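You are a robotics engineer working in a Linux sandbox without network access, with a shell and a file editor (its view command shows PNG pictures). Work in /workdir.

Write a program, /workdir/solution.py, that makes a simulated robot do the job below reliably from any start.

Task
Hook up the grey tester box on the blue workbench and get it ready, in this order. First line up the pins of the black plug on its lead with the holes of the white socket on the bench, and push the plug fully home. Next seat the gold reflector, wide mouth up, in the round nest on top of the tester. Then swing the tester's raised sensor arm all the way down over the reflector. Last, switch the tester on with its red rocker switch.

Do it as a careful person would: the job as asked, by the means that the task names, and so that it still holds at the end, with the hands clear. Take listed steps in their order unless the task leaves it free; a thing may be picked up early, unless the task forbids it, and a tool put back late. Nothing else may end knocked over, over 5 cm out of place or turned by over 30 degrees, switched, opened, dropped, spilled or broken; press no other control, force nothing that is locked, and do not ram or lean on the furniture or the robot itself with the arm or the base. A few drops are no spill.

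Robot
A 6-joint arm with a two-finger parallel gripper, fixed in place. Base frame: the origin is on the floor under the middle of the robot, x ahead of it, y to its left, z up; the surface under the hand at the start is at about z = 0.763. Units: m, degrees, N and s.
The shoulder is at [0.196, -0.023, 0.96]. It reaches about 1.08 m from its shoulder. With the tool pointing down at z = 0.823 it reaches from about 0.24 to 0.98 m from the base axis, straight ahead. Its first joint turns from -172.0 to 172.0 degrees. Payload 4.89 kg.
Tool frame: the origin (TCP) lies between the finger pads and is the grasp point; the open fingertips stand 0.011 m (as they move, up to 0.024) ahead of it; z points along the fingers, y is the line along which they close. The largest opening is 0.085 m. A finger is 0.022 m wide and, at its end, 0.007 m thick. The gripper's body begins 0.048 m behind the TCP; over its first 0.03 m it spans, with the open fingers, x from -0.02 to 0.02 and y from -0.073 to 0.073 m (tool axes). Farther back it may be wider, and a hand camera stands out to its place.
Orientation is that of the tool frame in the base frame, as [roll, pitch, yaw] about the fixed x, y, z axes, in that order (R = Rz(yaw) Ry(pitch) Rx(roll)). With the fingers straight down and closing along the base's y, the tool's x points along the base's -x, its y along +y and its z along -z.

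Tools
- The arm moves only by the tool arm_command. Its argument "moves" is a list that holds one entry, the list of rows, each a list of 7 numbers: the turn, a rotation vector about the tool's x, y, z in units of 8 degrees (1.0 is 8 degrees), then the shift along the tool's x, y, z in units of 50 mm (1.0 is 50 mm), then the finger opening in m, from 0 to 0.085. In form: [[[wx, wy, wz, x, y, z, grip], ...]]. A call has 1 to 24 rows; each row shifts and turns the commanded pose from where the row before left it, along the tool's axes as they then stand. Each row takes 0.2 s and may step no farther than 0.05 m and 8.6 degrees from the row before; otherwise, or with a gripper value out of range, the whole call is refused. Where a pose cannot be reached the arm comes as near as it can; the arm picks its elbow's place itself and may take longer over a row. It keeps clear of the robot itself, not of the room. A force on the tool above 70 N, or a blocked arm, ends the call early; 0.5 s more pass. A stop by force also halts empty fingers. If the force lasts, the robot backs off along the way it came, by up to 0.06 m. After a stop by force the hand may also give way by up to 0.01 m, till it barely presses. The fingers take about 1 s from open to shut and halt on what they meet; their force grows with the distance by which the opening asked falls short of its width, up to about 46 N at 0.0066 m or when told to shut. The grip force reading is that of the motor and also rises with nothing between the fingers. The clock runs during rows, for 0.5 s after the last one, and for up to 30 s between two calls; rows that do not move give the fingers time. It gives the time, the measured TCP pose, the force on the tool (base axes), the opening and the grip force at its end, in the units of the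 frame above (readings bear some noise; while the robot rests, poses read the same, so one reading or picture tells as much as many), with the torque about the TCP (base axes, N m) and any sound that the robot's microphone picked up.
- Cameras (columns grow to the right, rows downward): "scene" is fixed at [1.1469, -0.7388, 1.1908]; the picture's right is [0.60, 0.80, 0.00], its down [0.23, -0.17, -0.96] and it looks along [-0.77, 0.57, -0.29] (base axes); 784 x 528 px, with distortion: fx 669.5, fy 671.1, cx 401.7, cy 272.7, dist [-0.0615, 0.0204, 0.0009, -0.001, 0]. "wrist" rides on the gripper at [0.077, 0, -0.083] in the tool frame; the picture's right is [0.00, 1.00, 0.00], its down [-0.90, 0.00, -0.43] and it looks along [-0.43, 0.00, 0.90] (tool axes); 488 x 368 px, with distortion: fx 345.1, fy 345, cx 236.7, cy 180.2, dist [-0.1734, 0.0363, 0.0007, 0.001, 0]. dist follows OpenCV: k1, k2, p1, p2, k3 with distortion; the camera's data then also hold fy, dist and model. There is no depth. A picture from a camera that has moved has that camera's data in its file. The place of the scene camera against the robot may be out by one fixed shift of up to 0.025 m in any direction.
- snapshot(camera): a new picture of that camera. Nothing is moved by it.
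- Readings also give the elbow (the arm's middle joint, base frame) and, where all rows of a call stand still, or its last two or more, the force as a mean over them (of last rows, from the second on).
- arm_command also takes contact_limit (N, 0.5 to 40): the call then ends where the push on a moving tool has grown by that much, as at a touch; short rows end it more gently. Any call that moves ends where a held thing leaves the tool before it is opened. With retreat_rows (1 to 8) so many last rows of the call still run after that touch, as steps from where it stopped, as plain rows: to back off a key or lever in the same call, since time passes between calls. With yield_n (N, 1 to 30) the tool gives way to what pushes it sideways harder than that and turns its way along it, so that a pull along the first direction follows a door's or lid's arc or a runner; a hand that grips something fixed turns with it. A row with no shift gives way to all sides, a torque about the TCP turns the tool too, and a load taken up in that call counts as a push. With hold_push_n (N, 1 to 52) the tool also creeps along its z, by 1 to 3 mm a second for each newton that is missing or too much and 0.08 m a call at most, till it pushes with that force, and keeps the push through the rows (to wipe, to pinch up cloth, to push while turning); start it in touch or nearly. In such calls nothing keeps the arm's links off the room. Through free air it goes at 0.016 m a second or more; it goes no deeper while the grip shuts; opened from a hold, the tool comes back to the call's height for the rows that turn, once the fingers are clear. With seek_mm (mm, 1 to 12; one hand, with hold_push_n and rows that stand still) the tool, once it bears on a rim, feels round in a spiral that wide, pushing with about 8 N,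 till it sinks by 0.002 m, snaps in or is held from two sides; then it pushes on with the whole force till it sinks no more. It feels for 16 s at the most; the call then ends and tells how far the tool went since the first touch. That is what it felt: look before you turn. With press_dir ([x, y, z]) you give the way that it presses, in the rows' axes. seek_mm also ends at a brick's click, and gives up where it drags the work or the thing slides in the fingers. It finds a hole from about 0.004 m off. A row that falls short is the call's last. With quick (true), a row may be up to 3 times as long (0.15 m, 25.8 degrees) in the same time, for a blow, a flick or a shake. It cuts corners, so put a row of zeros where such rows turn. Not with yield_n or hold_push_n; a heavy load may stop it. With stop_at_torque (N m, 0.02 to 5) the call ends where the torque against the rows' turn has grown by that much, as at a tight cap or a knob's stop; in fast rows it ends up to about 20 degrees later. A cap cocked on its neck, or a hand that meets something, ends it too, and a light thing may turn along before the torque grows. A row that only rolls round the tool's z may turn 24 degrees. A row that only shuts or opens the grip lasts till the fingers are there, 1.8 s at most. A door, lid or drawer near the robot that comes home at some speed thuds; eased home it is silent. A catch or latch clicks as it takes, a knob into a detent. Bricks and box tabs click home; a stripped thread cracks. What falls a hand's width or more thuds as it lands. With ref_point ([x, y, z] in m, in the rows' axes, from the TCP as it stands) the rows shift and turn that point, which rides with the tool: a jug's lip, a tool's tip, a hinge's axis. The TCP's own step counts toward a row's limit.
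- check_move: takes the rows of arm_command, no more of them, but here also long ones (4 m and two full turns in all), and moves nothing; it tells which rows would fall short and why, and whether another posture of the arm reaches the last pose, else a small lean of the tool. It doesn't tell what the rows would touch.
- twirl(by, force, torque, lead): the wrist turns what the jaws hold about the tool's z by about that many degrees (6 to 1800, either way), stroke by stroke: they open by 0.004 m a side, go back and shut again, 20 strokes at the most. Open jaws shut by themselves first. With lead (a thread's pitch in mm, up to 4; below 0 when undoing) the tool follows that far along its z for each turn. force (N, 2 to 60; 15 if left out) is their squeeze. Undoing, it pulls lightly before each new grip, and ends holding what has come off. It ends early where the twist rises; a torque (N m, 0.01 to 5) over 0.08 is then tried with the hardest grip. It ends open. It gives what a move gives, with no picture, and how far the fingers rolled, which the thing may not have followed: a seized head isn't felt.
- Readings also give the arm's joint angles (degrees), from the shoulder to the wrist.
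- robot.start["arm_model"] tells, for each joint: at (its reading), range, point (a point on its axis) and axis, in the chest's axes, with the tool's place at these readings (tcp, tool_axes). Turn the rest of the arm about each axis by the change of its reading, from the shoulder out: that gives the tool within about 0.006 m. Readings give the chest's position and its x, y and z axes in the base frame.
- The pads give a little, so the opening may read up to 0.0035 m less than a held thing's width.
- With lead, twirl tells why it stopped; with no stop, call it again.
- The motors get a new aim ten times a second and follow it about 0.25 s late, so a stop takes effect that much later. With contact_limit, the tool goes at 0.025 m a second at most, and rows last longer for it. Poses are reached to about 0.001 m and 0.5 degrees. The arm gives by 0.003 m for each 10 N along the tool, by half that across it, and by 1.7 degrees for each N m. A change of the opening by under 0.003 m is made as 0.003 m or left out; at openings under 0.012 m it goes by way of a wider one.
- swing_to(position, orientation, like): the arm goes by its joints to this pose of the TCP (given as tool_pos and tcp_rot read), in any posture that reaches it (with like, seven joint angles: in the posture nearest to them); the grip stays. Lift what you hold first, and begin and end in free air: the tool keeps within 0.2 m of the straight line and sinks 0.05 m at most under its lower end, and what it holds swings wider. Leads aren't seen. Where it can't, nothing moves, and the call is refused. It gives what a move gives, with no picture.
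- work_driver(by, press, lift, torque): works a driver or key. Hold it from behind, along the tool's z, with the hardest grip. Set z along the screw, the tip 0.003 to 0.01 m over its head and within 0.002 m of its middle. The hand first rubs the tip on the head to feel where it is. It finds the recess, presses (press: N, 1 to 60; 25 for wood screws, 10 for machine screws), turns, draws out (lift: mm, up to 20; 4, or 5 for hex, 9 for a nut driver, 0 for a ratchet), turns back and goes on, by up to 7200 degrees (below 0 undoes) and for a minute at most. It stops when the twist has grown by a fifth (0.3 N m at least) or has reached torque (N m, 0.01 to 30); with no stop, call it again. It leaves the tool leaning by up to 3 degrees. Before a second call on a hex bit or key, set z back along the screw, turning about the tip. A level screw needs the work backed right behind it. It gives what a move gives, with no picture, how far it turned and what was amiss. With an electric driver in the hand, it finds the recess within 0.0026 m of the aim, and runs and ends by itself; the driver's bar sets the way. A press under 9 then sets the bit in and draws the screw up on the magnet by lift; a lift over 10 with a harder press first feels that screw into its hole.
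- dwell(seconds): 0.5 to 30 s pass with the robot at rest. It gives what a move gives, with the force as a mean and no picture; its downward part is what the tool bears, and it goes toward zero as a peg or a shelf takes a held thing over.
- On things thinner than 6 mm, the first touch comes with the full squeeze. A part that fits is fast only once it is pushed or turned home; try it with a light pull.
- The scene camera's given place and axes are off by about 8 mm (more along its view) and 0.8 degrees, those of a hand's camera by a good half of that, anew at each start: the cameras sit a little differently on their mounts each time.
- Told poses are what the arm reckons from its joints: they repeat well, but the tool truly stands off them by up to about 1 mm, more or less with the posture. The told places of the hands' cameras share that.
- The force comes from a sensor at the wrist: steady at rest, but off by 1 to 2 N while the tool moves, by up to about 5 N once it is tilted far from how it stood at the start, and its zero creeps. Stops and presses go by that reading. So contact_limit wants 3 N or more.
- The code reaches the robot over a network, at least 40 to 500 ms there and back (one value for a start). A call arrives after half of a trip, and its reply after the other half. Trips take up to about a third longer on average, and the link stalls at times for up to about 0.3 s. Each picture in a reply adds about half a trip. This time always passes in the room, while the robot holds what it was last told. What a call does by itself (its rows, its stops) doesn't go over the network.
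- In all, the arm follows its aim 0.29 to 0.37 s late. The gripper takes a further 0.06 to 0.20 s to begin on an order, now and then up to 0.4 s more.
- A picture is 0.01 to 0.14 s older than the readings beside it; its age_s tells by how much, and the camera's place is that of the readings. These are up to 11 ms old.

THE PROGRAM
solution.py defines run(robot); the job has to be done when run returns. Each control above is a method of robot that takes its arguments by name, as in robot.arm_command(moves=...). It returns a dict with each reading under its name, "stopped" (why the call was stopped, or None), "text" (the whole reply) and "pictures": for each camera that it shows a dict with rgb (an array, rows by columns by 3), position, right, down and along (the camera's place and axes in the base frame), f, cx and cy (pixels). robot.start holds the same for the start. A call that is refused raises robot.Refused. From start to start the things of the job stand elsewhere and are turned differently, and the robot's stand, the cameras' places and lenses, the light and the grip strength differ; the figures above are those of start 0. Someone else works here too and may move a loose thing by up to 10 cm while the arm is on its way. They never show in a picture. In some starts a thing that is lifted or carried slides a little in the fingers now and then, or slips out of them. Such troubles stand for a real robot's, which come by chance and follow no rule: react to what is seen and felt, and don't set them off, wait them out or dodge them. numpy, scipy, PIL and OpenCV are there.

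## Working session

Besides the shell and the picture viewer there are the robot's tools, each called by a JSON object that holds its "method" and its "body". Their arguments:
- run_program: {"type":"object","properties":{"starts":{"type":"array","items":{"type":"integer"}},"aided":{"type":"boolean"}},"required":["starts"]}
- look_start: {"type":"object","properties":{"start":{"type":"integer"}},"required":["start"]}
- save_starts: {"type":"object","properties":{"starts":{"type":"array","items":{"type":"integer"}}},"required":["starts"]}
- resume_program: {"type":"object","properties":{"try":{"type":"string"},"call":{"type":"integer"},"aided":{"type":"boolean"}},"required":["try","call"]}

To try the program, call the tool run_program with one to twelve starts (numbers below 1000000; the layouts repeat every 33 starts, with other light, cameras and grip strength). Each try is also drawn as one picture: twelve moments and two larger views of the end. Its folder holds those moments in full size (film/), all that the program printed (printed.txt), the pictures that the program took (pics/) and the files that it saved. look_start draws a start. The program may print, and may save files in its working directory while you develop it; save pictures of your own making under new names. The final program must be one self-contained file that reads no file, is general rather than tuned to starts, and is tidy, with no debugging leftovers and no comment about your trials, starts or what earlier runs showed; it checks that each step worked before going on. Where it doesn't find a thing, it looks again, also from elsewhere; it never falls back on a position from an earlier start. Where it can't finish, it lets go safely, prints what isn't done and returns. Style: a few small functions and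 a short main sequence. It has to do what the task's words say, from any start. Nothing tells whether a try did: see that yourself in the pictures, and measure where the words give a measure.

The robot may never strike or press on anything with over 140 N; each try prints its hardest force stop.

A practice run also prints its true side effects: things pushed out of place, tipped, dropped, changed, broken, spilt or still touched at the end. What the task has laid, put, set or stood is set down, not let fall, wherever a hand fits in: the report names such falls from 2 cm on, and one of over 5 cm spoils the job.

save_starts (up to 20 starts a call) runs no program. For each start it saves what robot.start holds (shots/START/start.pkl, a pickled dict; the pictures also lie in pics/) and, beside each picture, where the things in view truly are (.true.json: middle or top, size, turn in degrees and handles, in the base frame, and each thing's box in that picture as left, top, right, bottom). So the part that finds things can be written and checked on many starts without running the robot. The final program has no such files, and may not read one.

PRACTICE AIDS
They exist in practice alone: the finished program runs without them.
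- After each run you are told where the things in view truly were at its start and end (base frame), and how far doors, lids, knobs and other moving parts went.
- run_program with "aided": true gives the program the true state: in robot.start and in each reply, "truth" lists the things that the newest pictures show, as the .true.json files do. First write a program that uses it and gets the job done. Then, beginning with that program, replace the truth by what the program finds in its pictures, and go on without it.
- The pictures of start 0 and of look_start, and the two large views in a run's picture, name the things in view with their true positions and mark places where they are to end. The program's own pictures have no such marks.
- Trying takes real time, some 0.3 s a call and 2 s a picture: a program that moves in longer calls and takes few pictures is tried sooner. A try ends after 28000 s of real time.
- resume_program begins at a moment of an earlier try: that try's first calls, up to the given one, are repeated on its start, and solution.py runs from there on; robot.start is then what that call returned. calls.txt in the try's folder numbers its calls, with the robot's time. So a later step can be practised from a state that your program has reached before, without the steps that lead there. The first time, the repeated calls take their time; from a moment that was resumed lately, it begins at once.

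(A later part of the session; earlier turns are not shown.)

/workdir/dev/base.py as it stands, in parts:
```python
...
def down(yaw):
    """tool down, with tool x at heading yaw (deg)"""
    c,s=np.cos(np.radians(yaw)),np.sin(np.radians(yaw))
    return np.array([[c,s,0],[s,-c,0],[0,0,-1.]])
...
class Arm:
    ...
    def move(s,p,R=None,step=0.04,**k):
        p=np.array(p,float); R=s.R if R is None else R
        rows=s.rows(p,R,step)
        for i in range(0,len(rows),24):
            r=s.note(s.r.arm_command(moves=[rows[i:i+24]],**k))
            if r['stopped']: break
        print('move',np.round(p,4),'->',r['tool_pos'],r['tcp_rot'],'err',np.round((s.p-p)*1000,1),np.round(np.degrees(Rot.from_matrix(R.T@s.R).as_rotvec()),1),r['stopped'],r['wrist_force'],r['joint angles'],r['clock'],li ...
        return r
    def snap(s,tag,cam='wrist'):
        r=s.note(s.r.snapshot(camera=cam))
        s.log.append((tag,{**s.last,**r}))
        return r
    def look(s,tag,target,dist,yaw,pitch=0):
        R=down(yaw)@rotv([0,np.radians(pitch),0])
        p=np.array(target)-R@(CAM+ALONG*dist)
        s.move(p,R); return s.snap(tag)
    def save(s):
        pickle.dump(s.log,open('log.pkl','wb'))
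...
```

View /workdir/dev/m0.png

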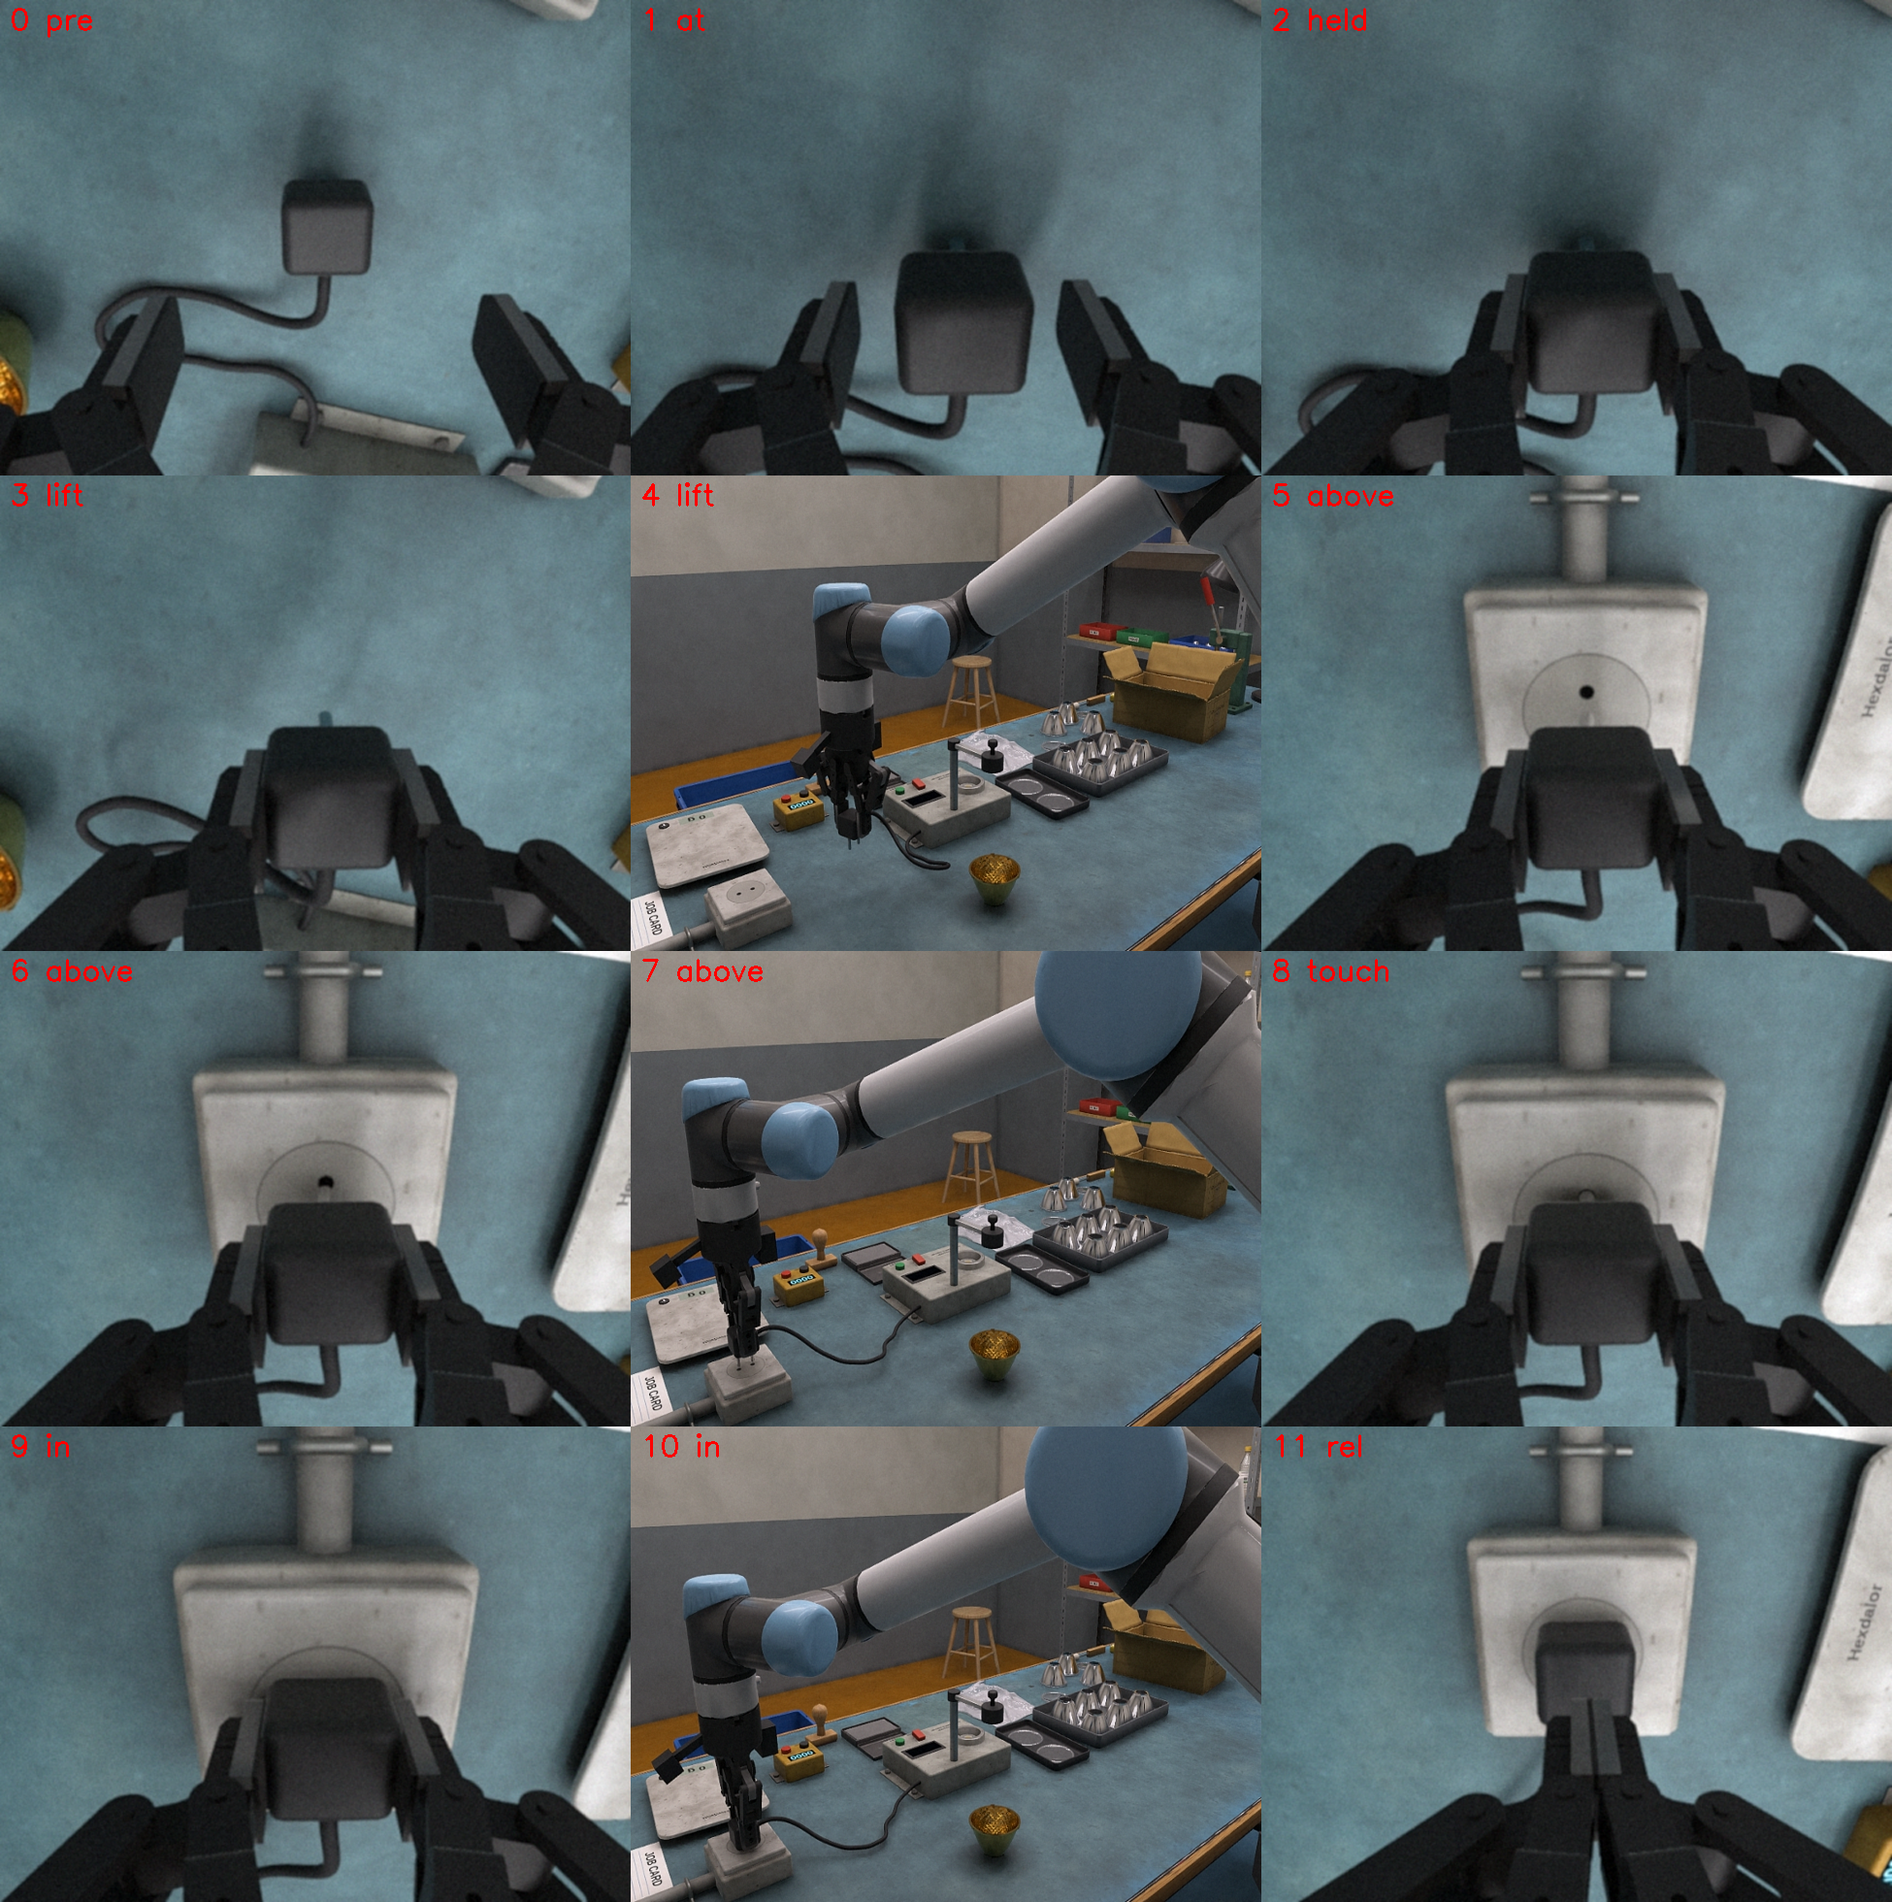

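View /workdir/dev/m1.png

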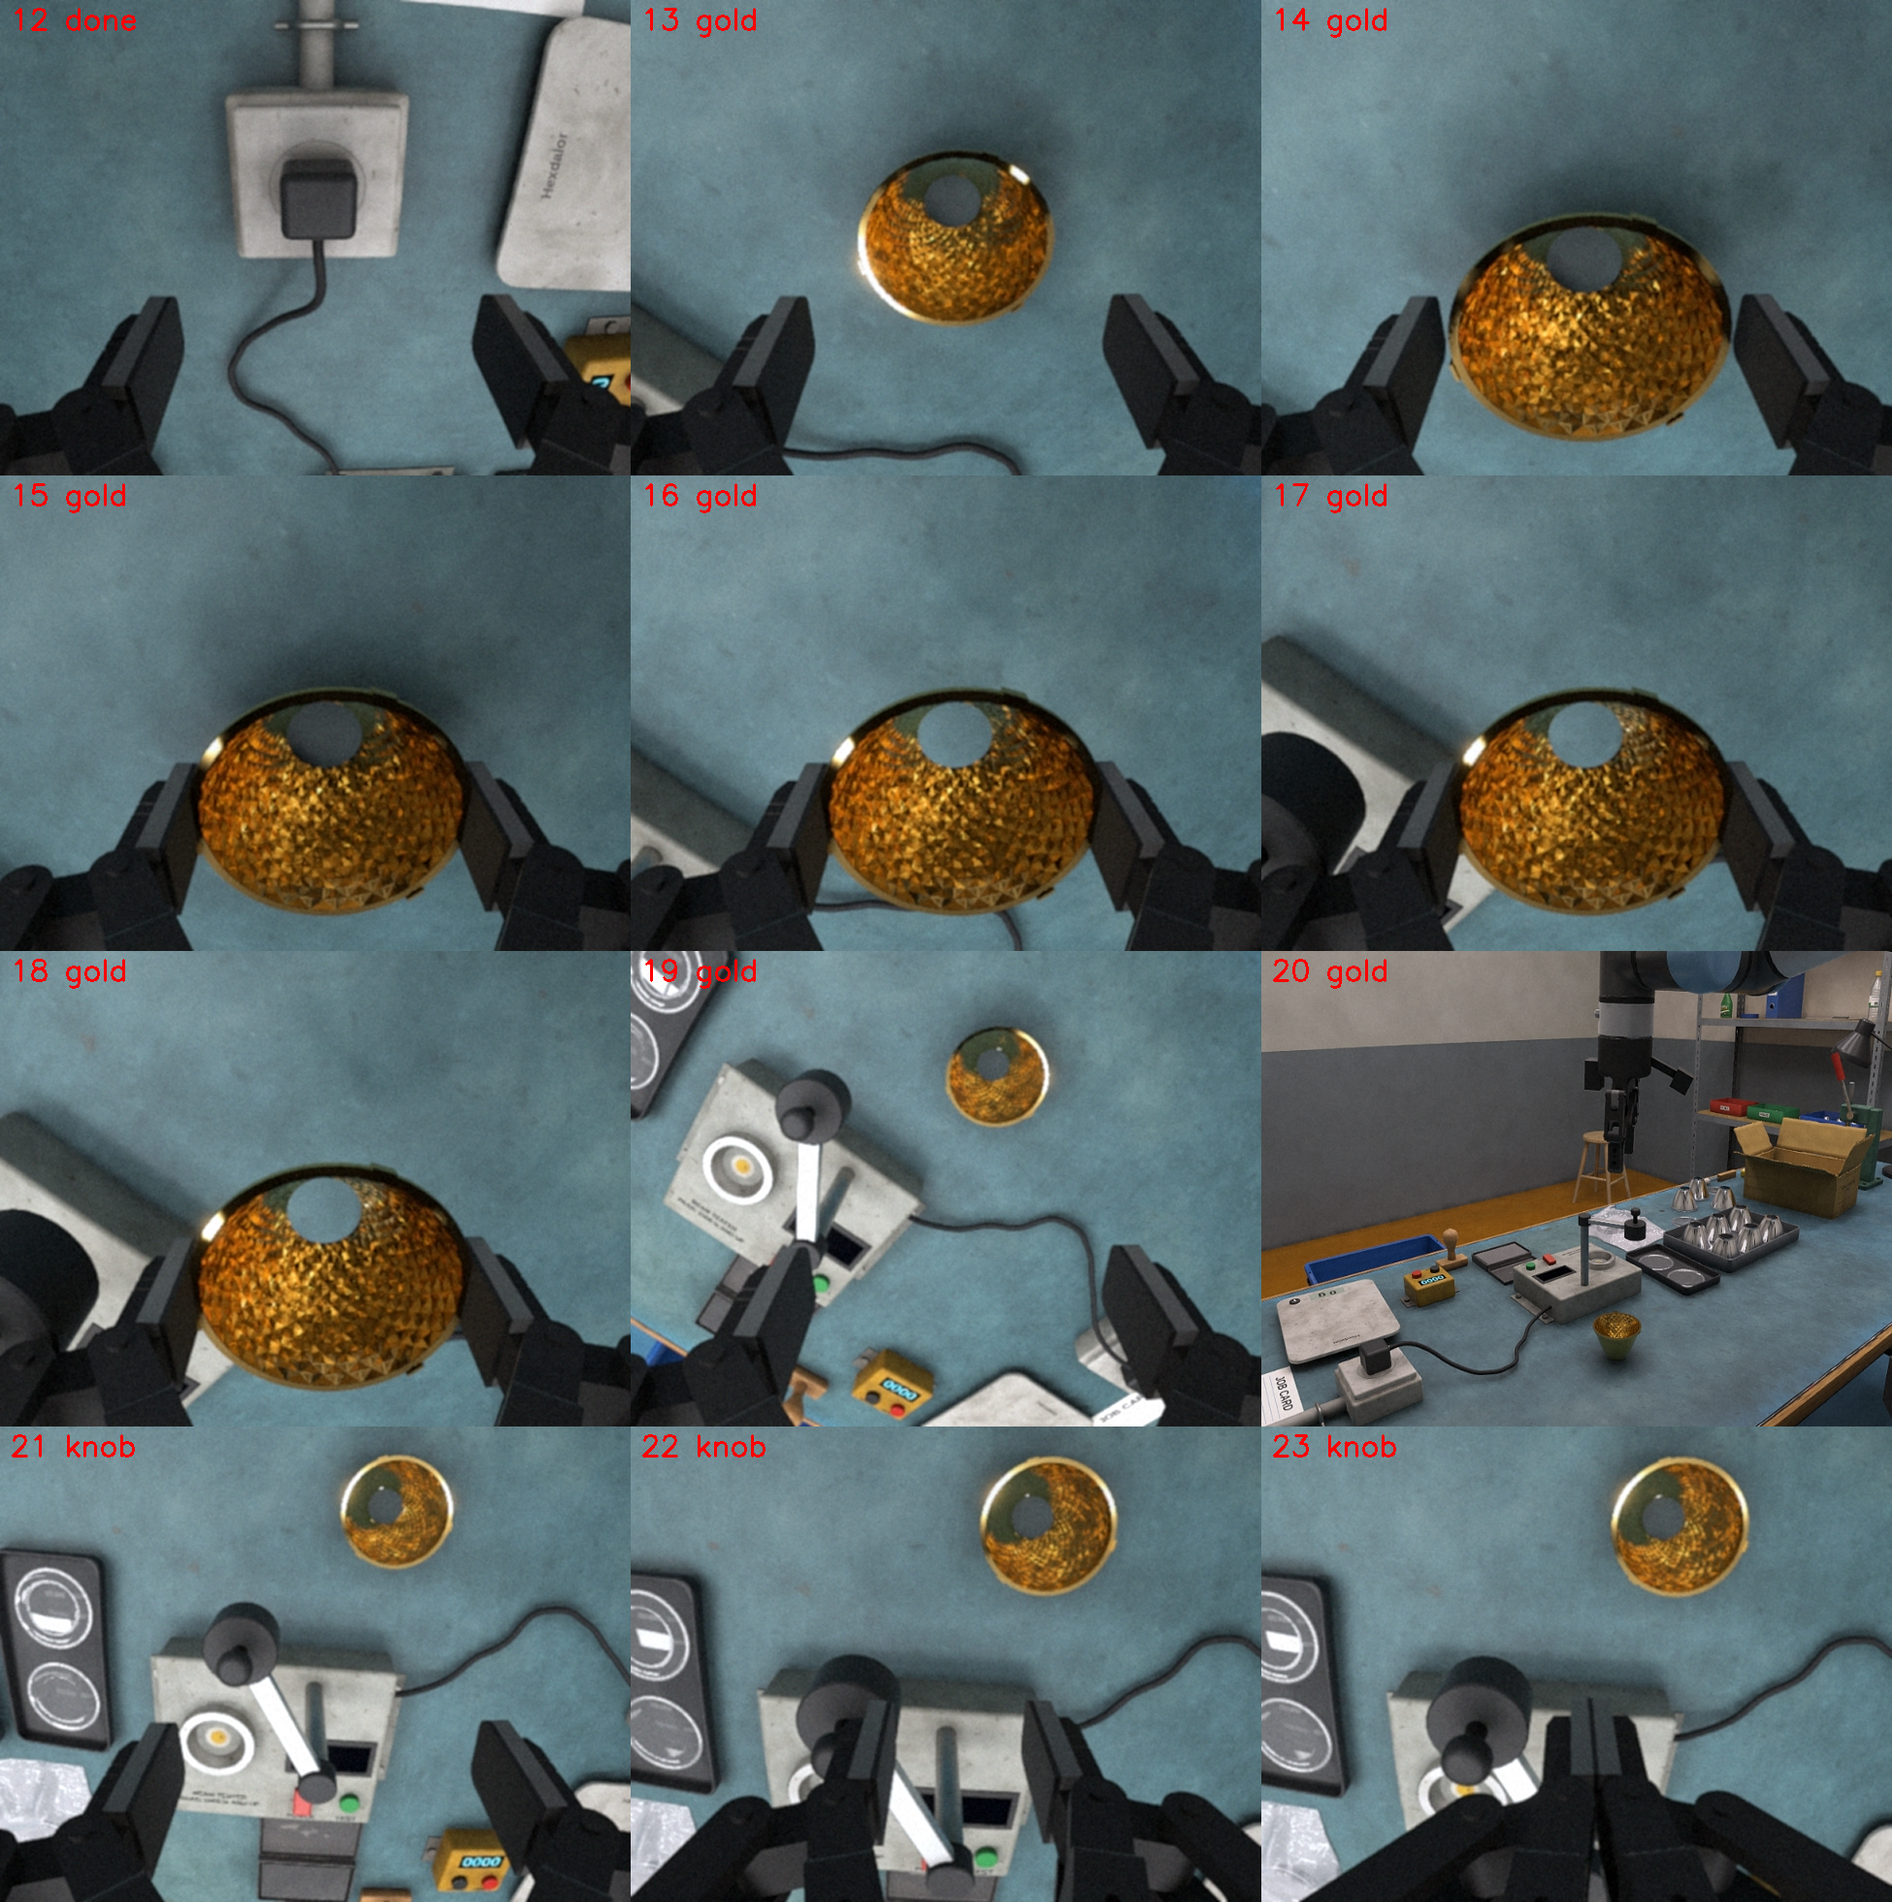

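View /workdir/dev/m2.png

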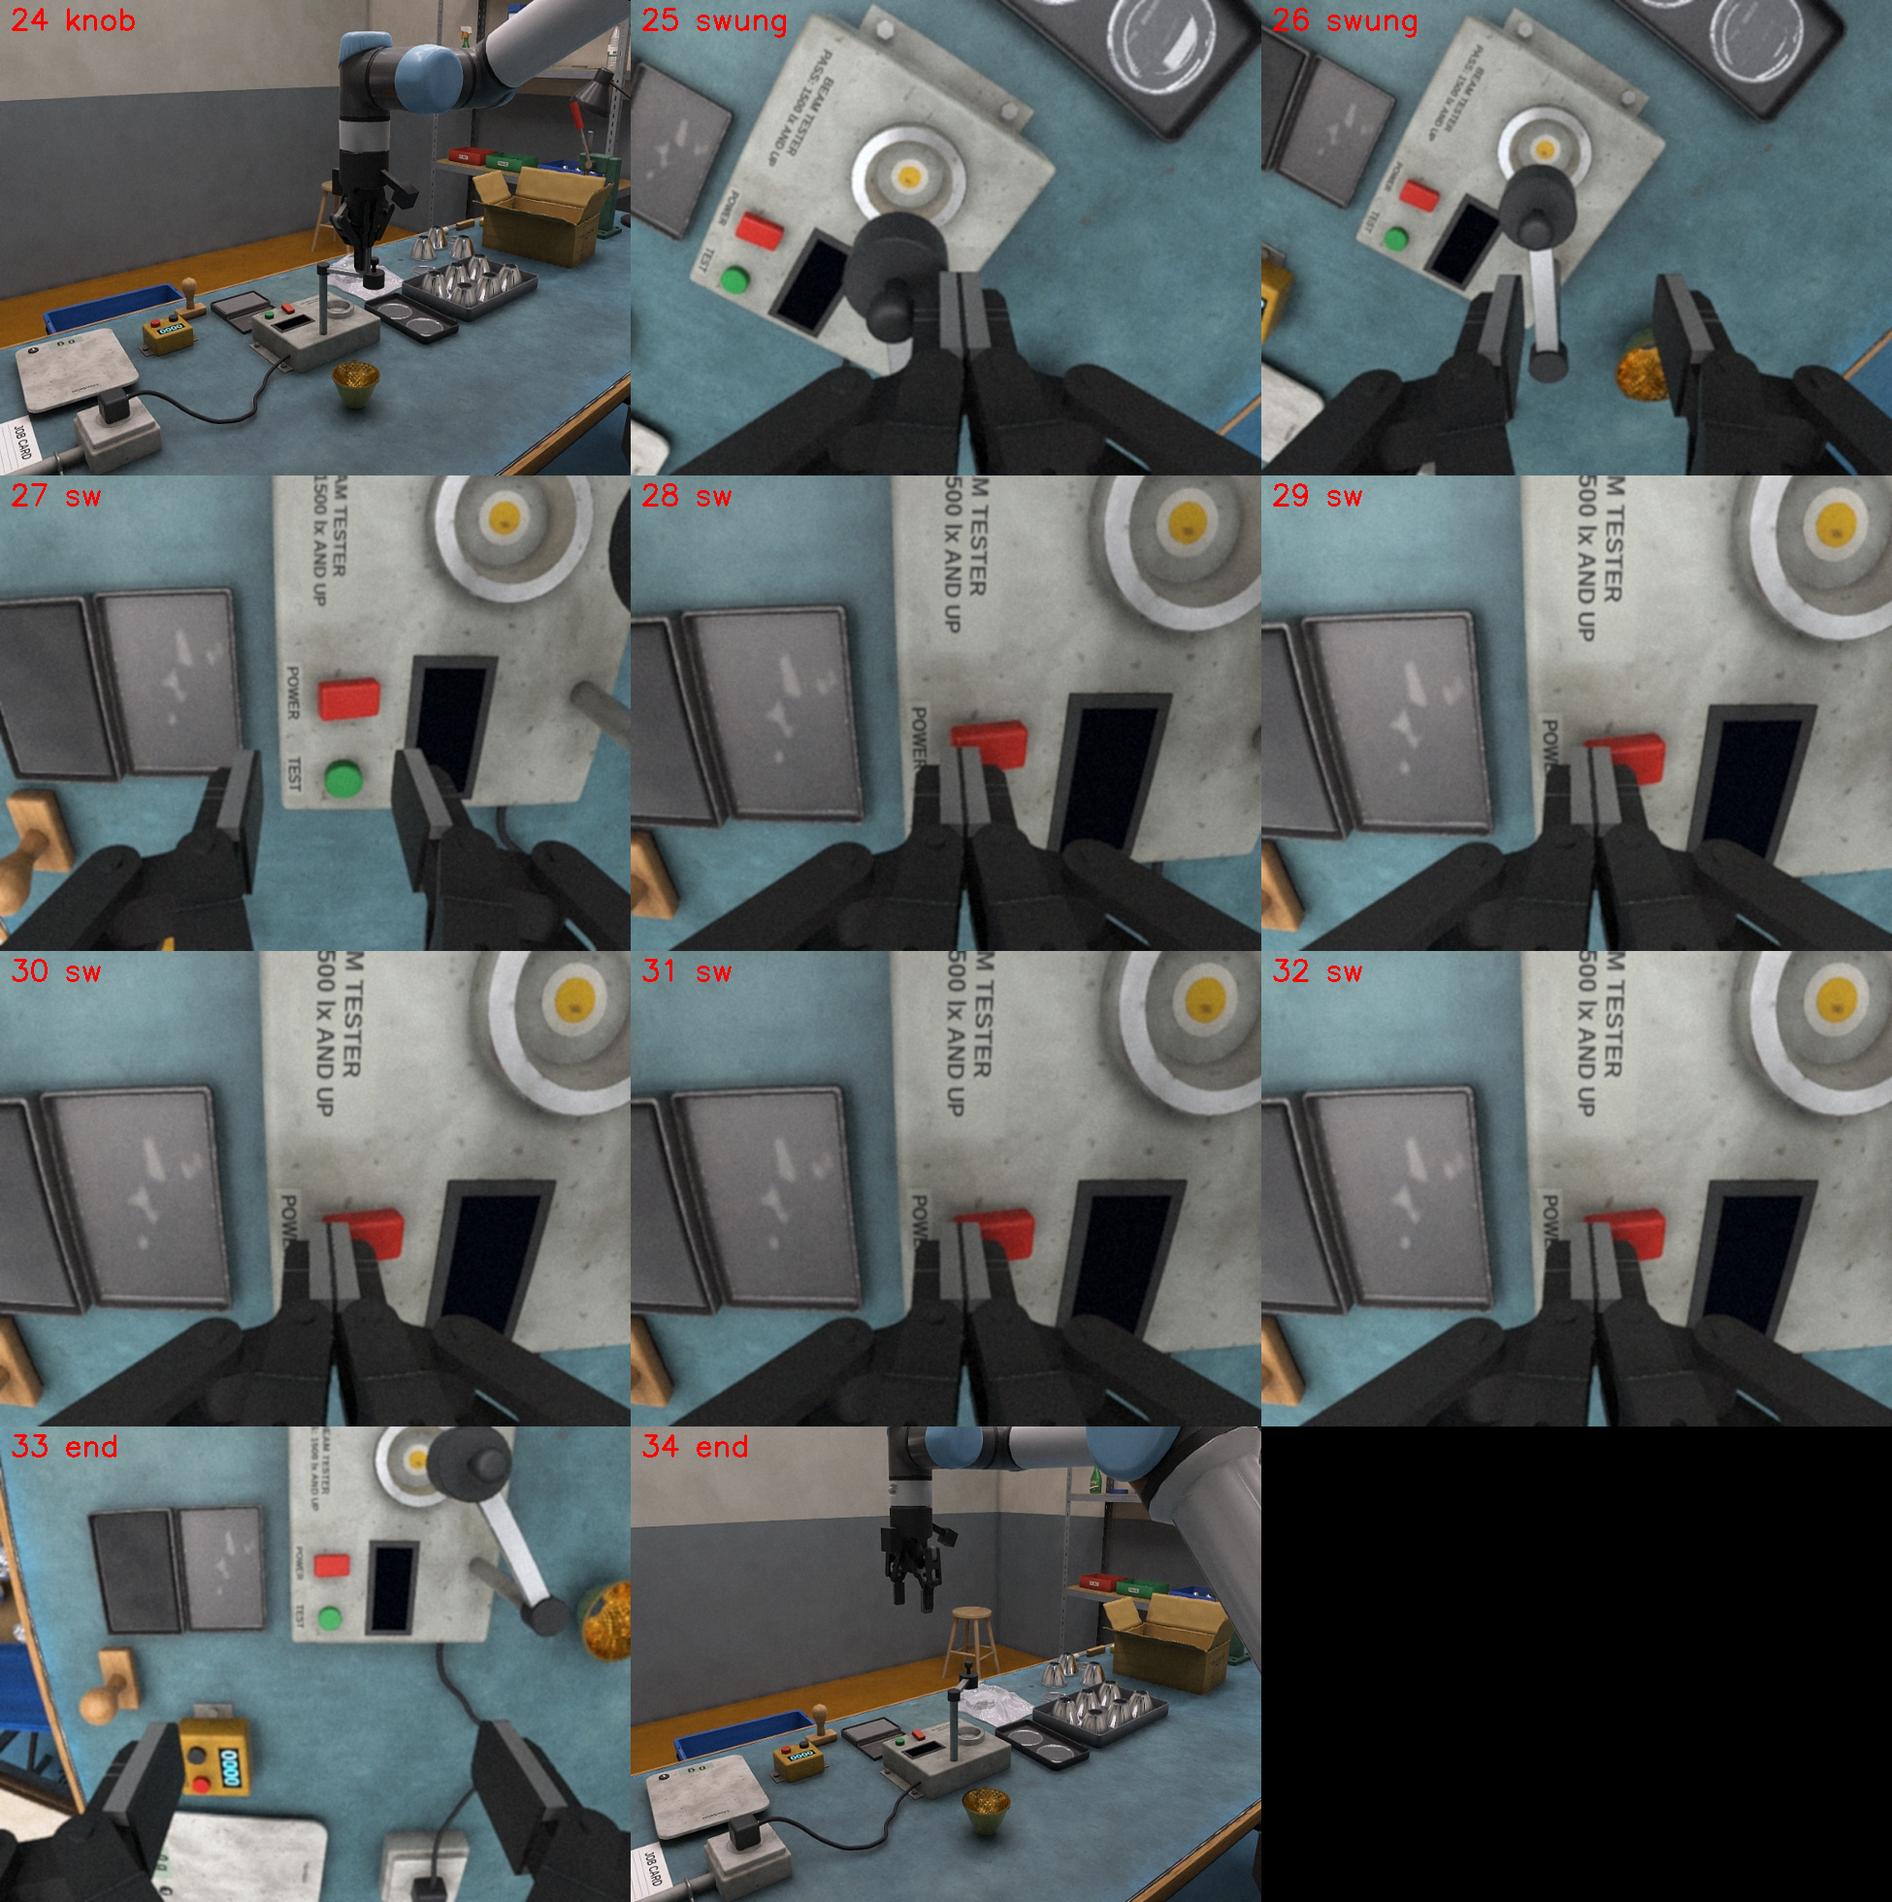

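```bash
cd /workdir; sed -e "s/^        print('move'.*$/        if r['stopped'] or np.linalg.norm(s.p-p)>0.004: print('short',np.round(s.p-p,3),r['stopped'])/" -e "s/        rows=s.rows(p,R,step)$/        rows=s.rows(p,R,step)+[[0,0,0,0,0,0,s.grip]]*2/" dev/base.py > dev/base2.py
cat dev/base2.py > solution.py; cat >> solution.py <<'E'
def run(robot):
    a=Arm(robot); T=dict(a.truth); Z=np.array([0,0,1.])
    a.log.append(('start',robot.start))
    az=-30
    a.move([0.06+0.5*np.cos(np.radians(az)),0.5*np.sin(np.radians(az)),1.17],down(180+az)); a.snap('survey')
    T.update(a.truth)
    nest=np.array(T['tester nest']['top']); plug=np.array(T['tester plug']['centre'])+Z*0.01; sock=np.array(T['socket']['centre'])+Z*0.011
    sy=T['socket']['yaw']; ex=down(sy)[:,0]; ey=np.cross(Z,ex)
    mid=nest+ex*0.06-ey*0.02
    a.look('tester',mid,0.33,sy+180)
    a.look('tester',mid,0.33,sy+90)
    a.look('tester',mid,0.33,sy)
    a.look('sock',sock,0.32,sy+45)
    a.look('sock',sock,0.18,sy)
    a.look('sock',sock,0.18,sy+90,-20)
    a.look('sock',sock,0.18,sy+180)
    a.move(a.p+Z*0.15)
    a.look('plug',plug,0.31,240)
    a.look('plug',plug,0.31,150)
    a.look('plug',plug,0.31,60)
    g=np.array(T['gold reflector']['centre'])+Z*0.0235
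    a.look('gold',g,0.32,150)
    a.look('gold',g,0.30,240)
    a.save()
E
```

```text
(no output)
```

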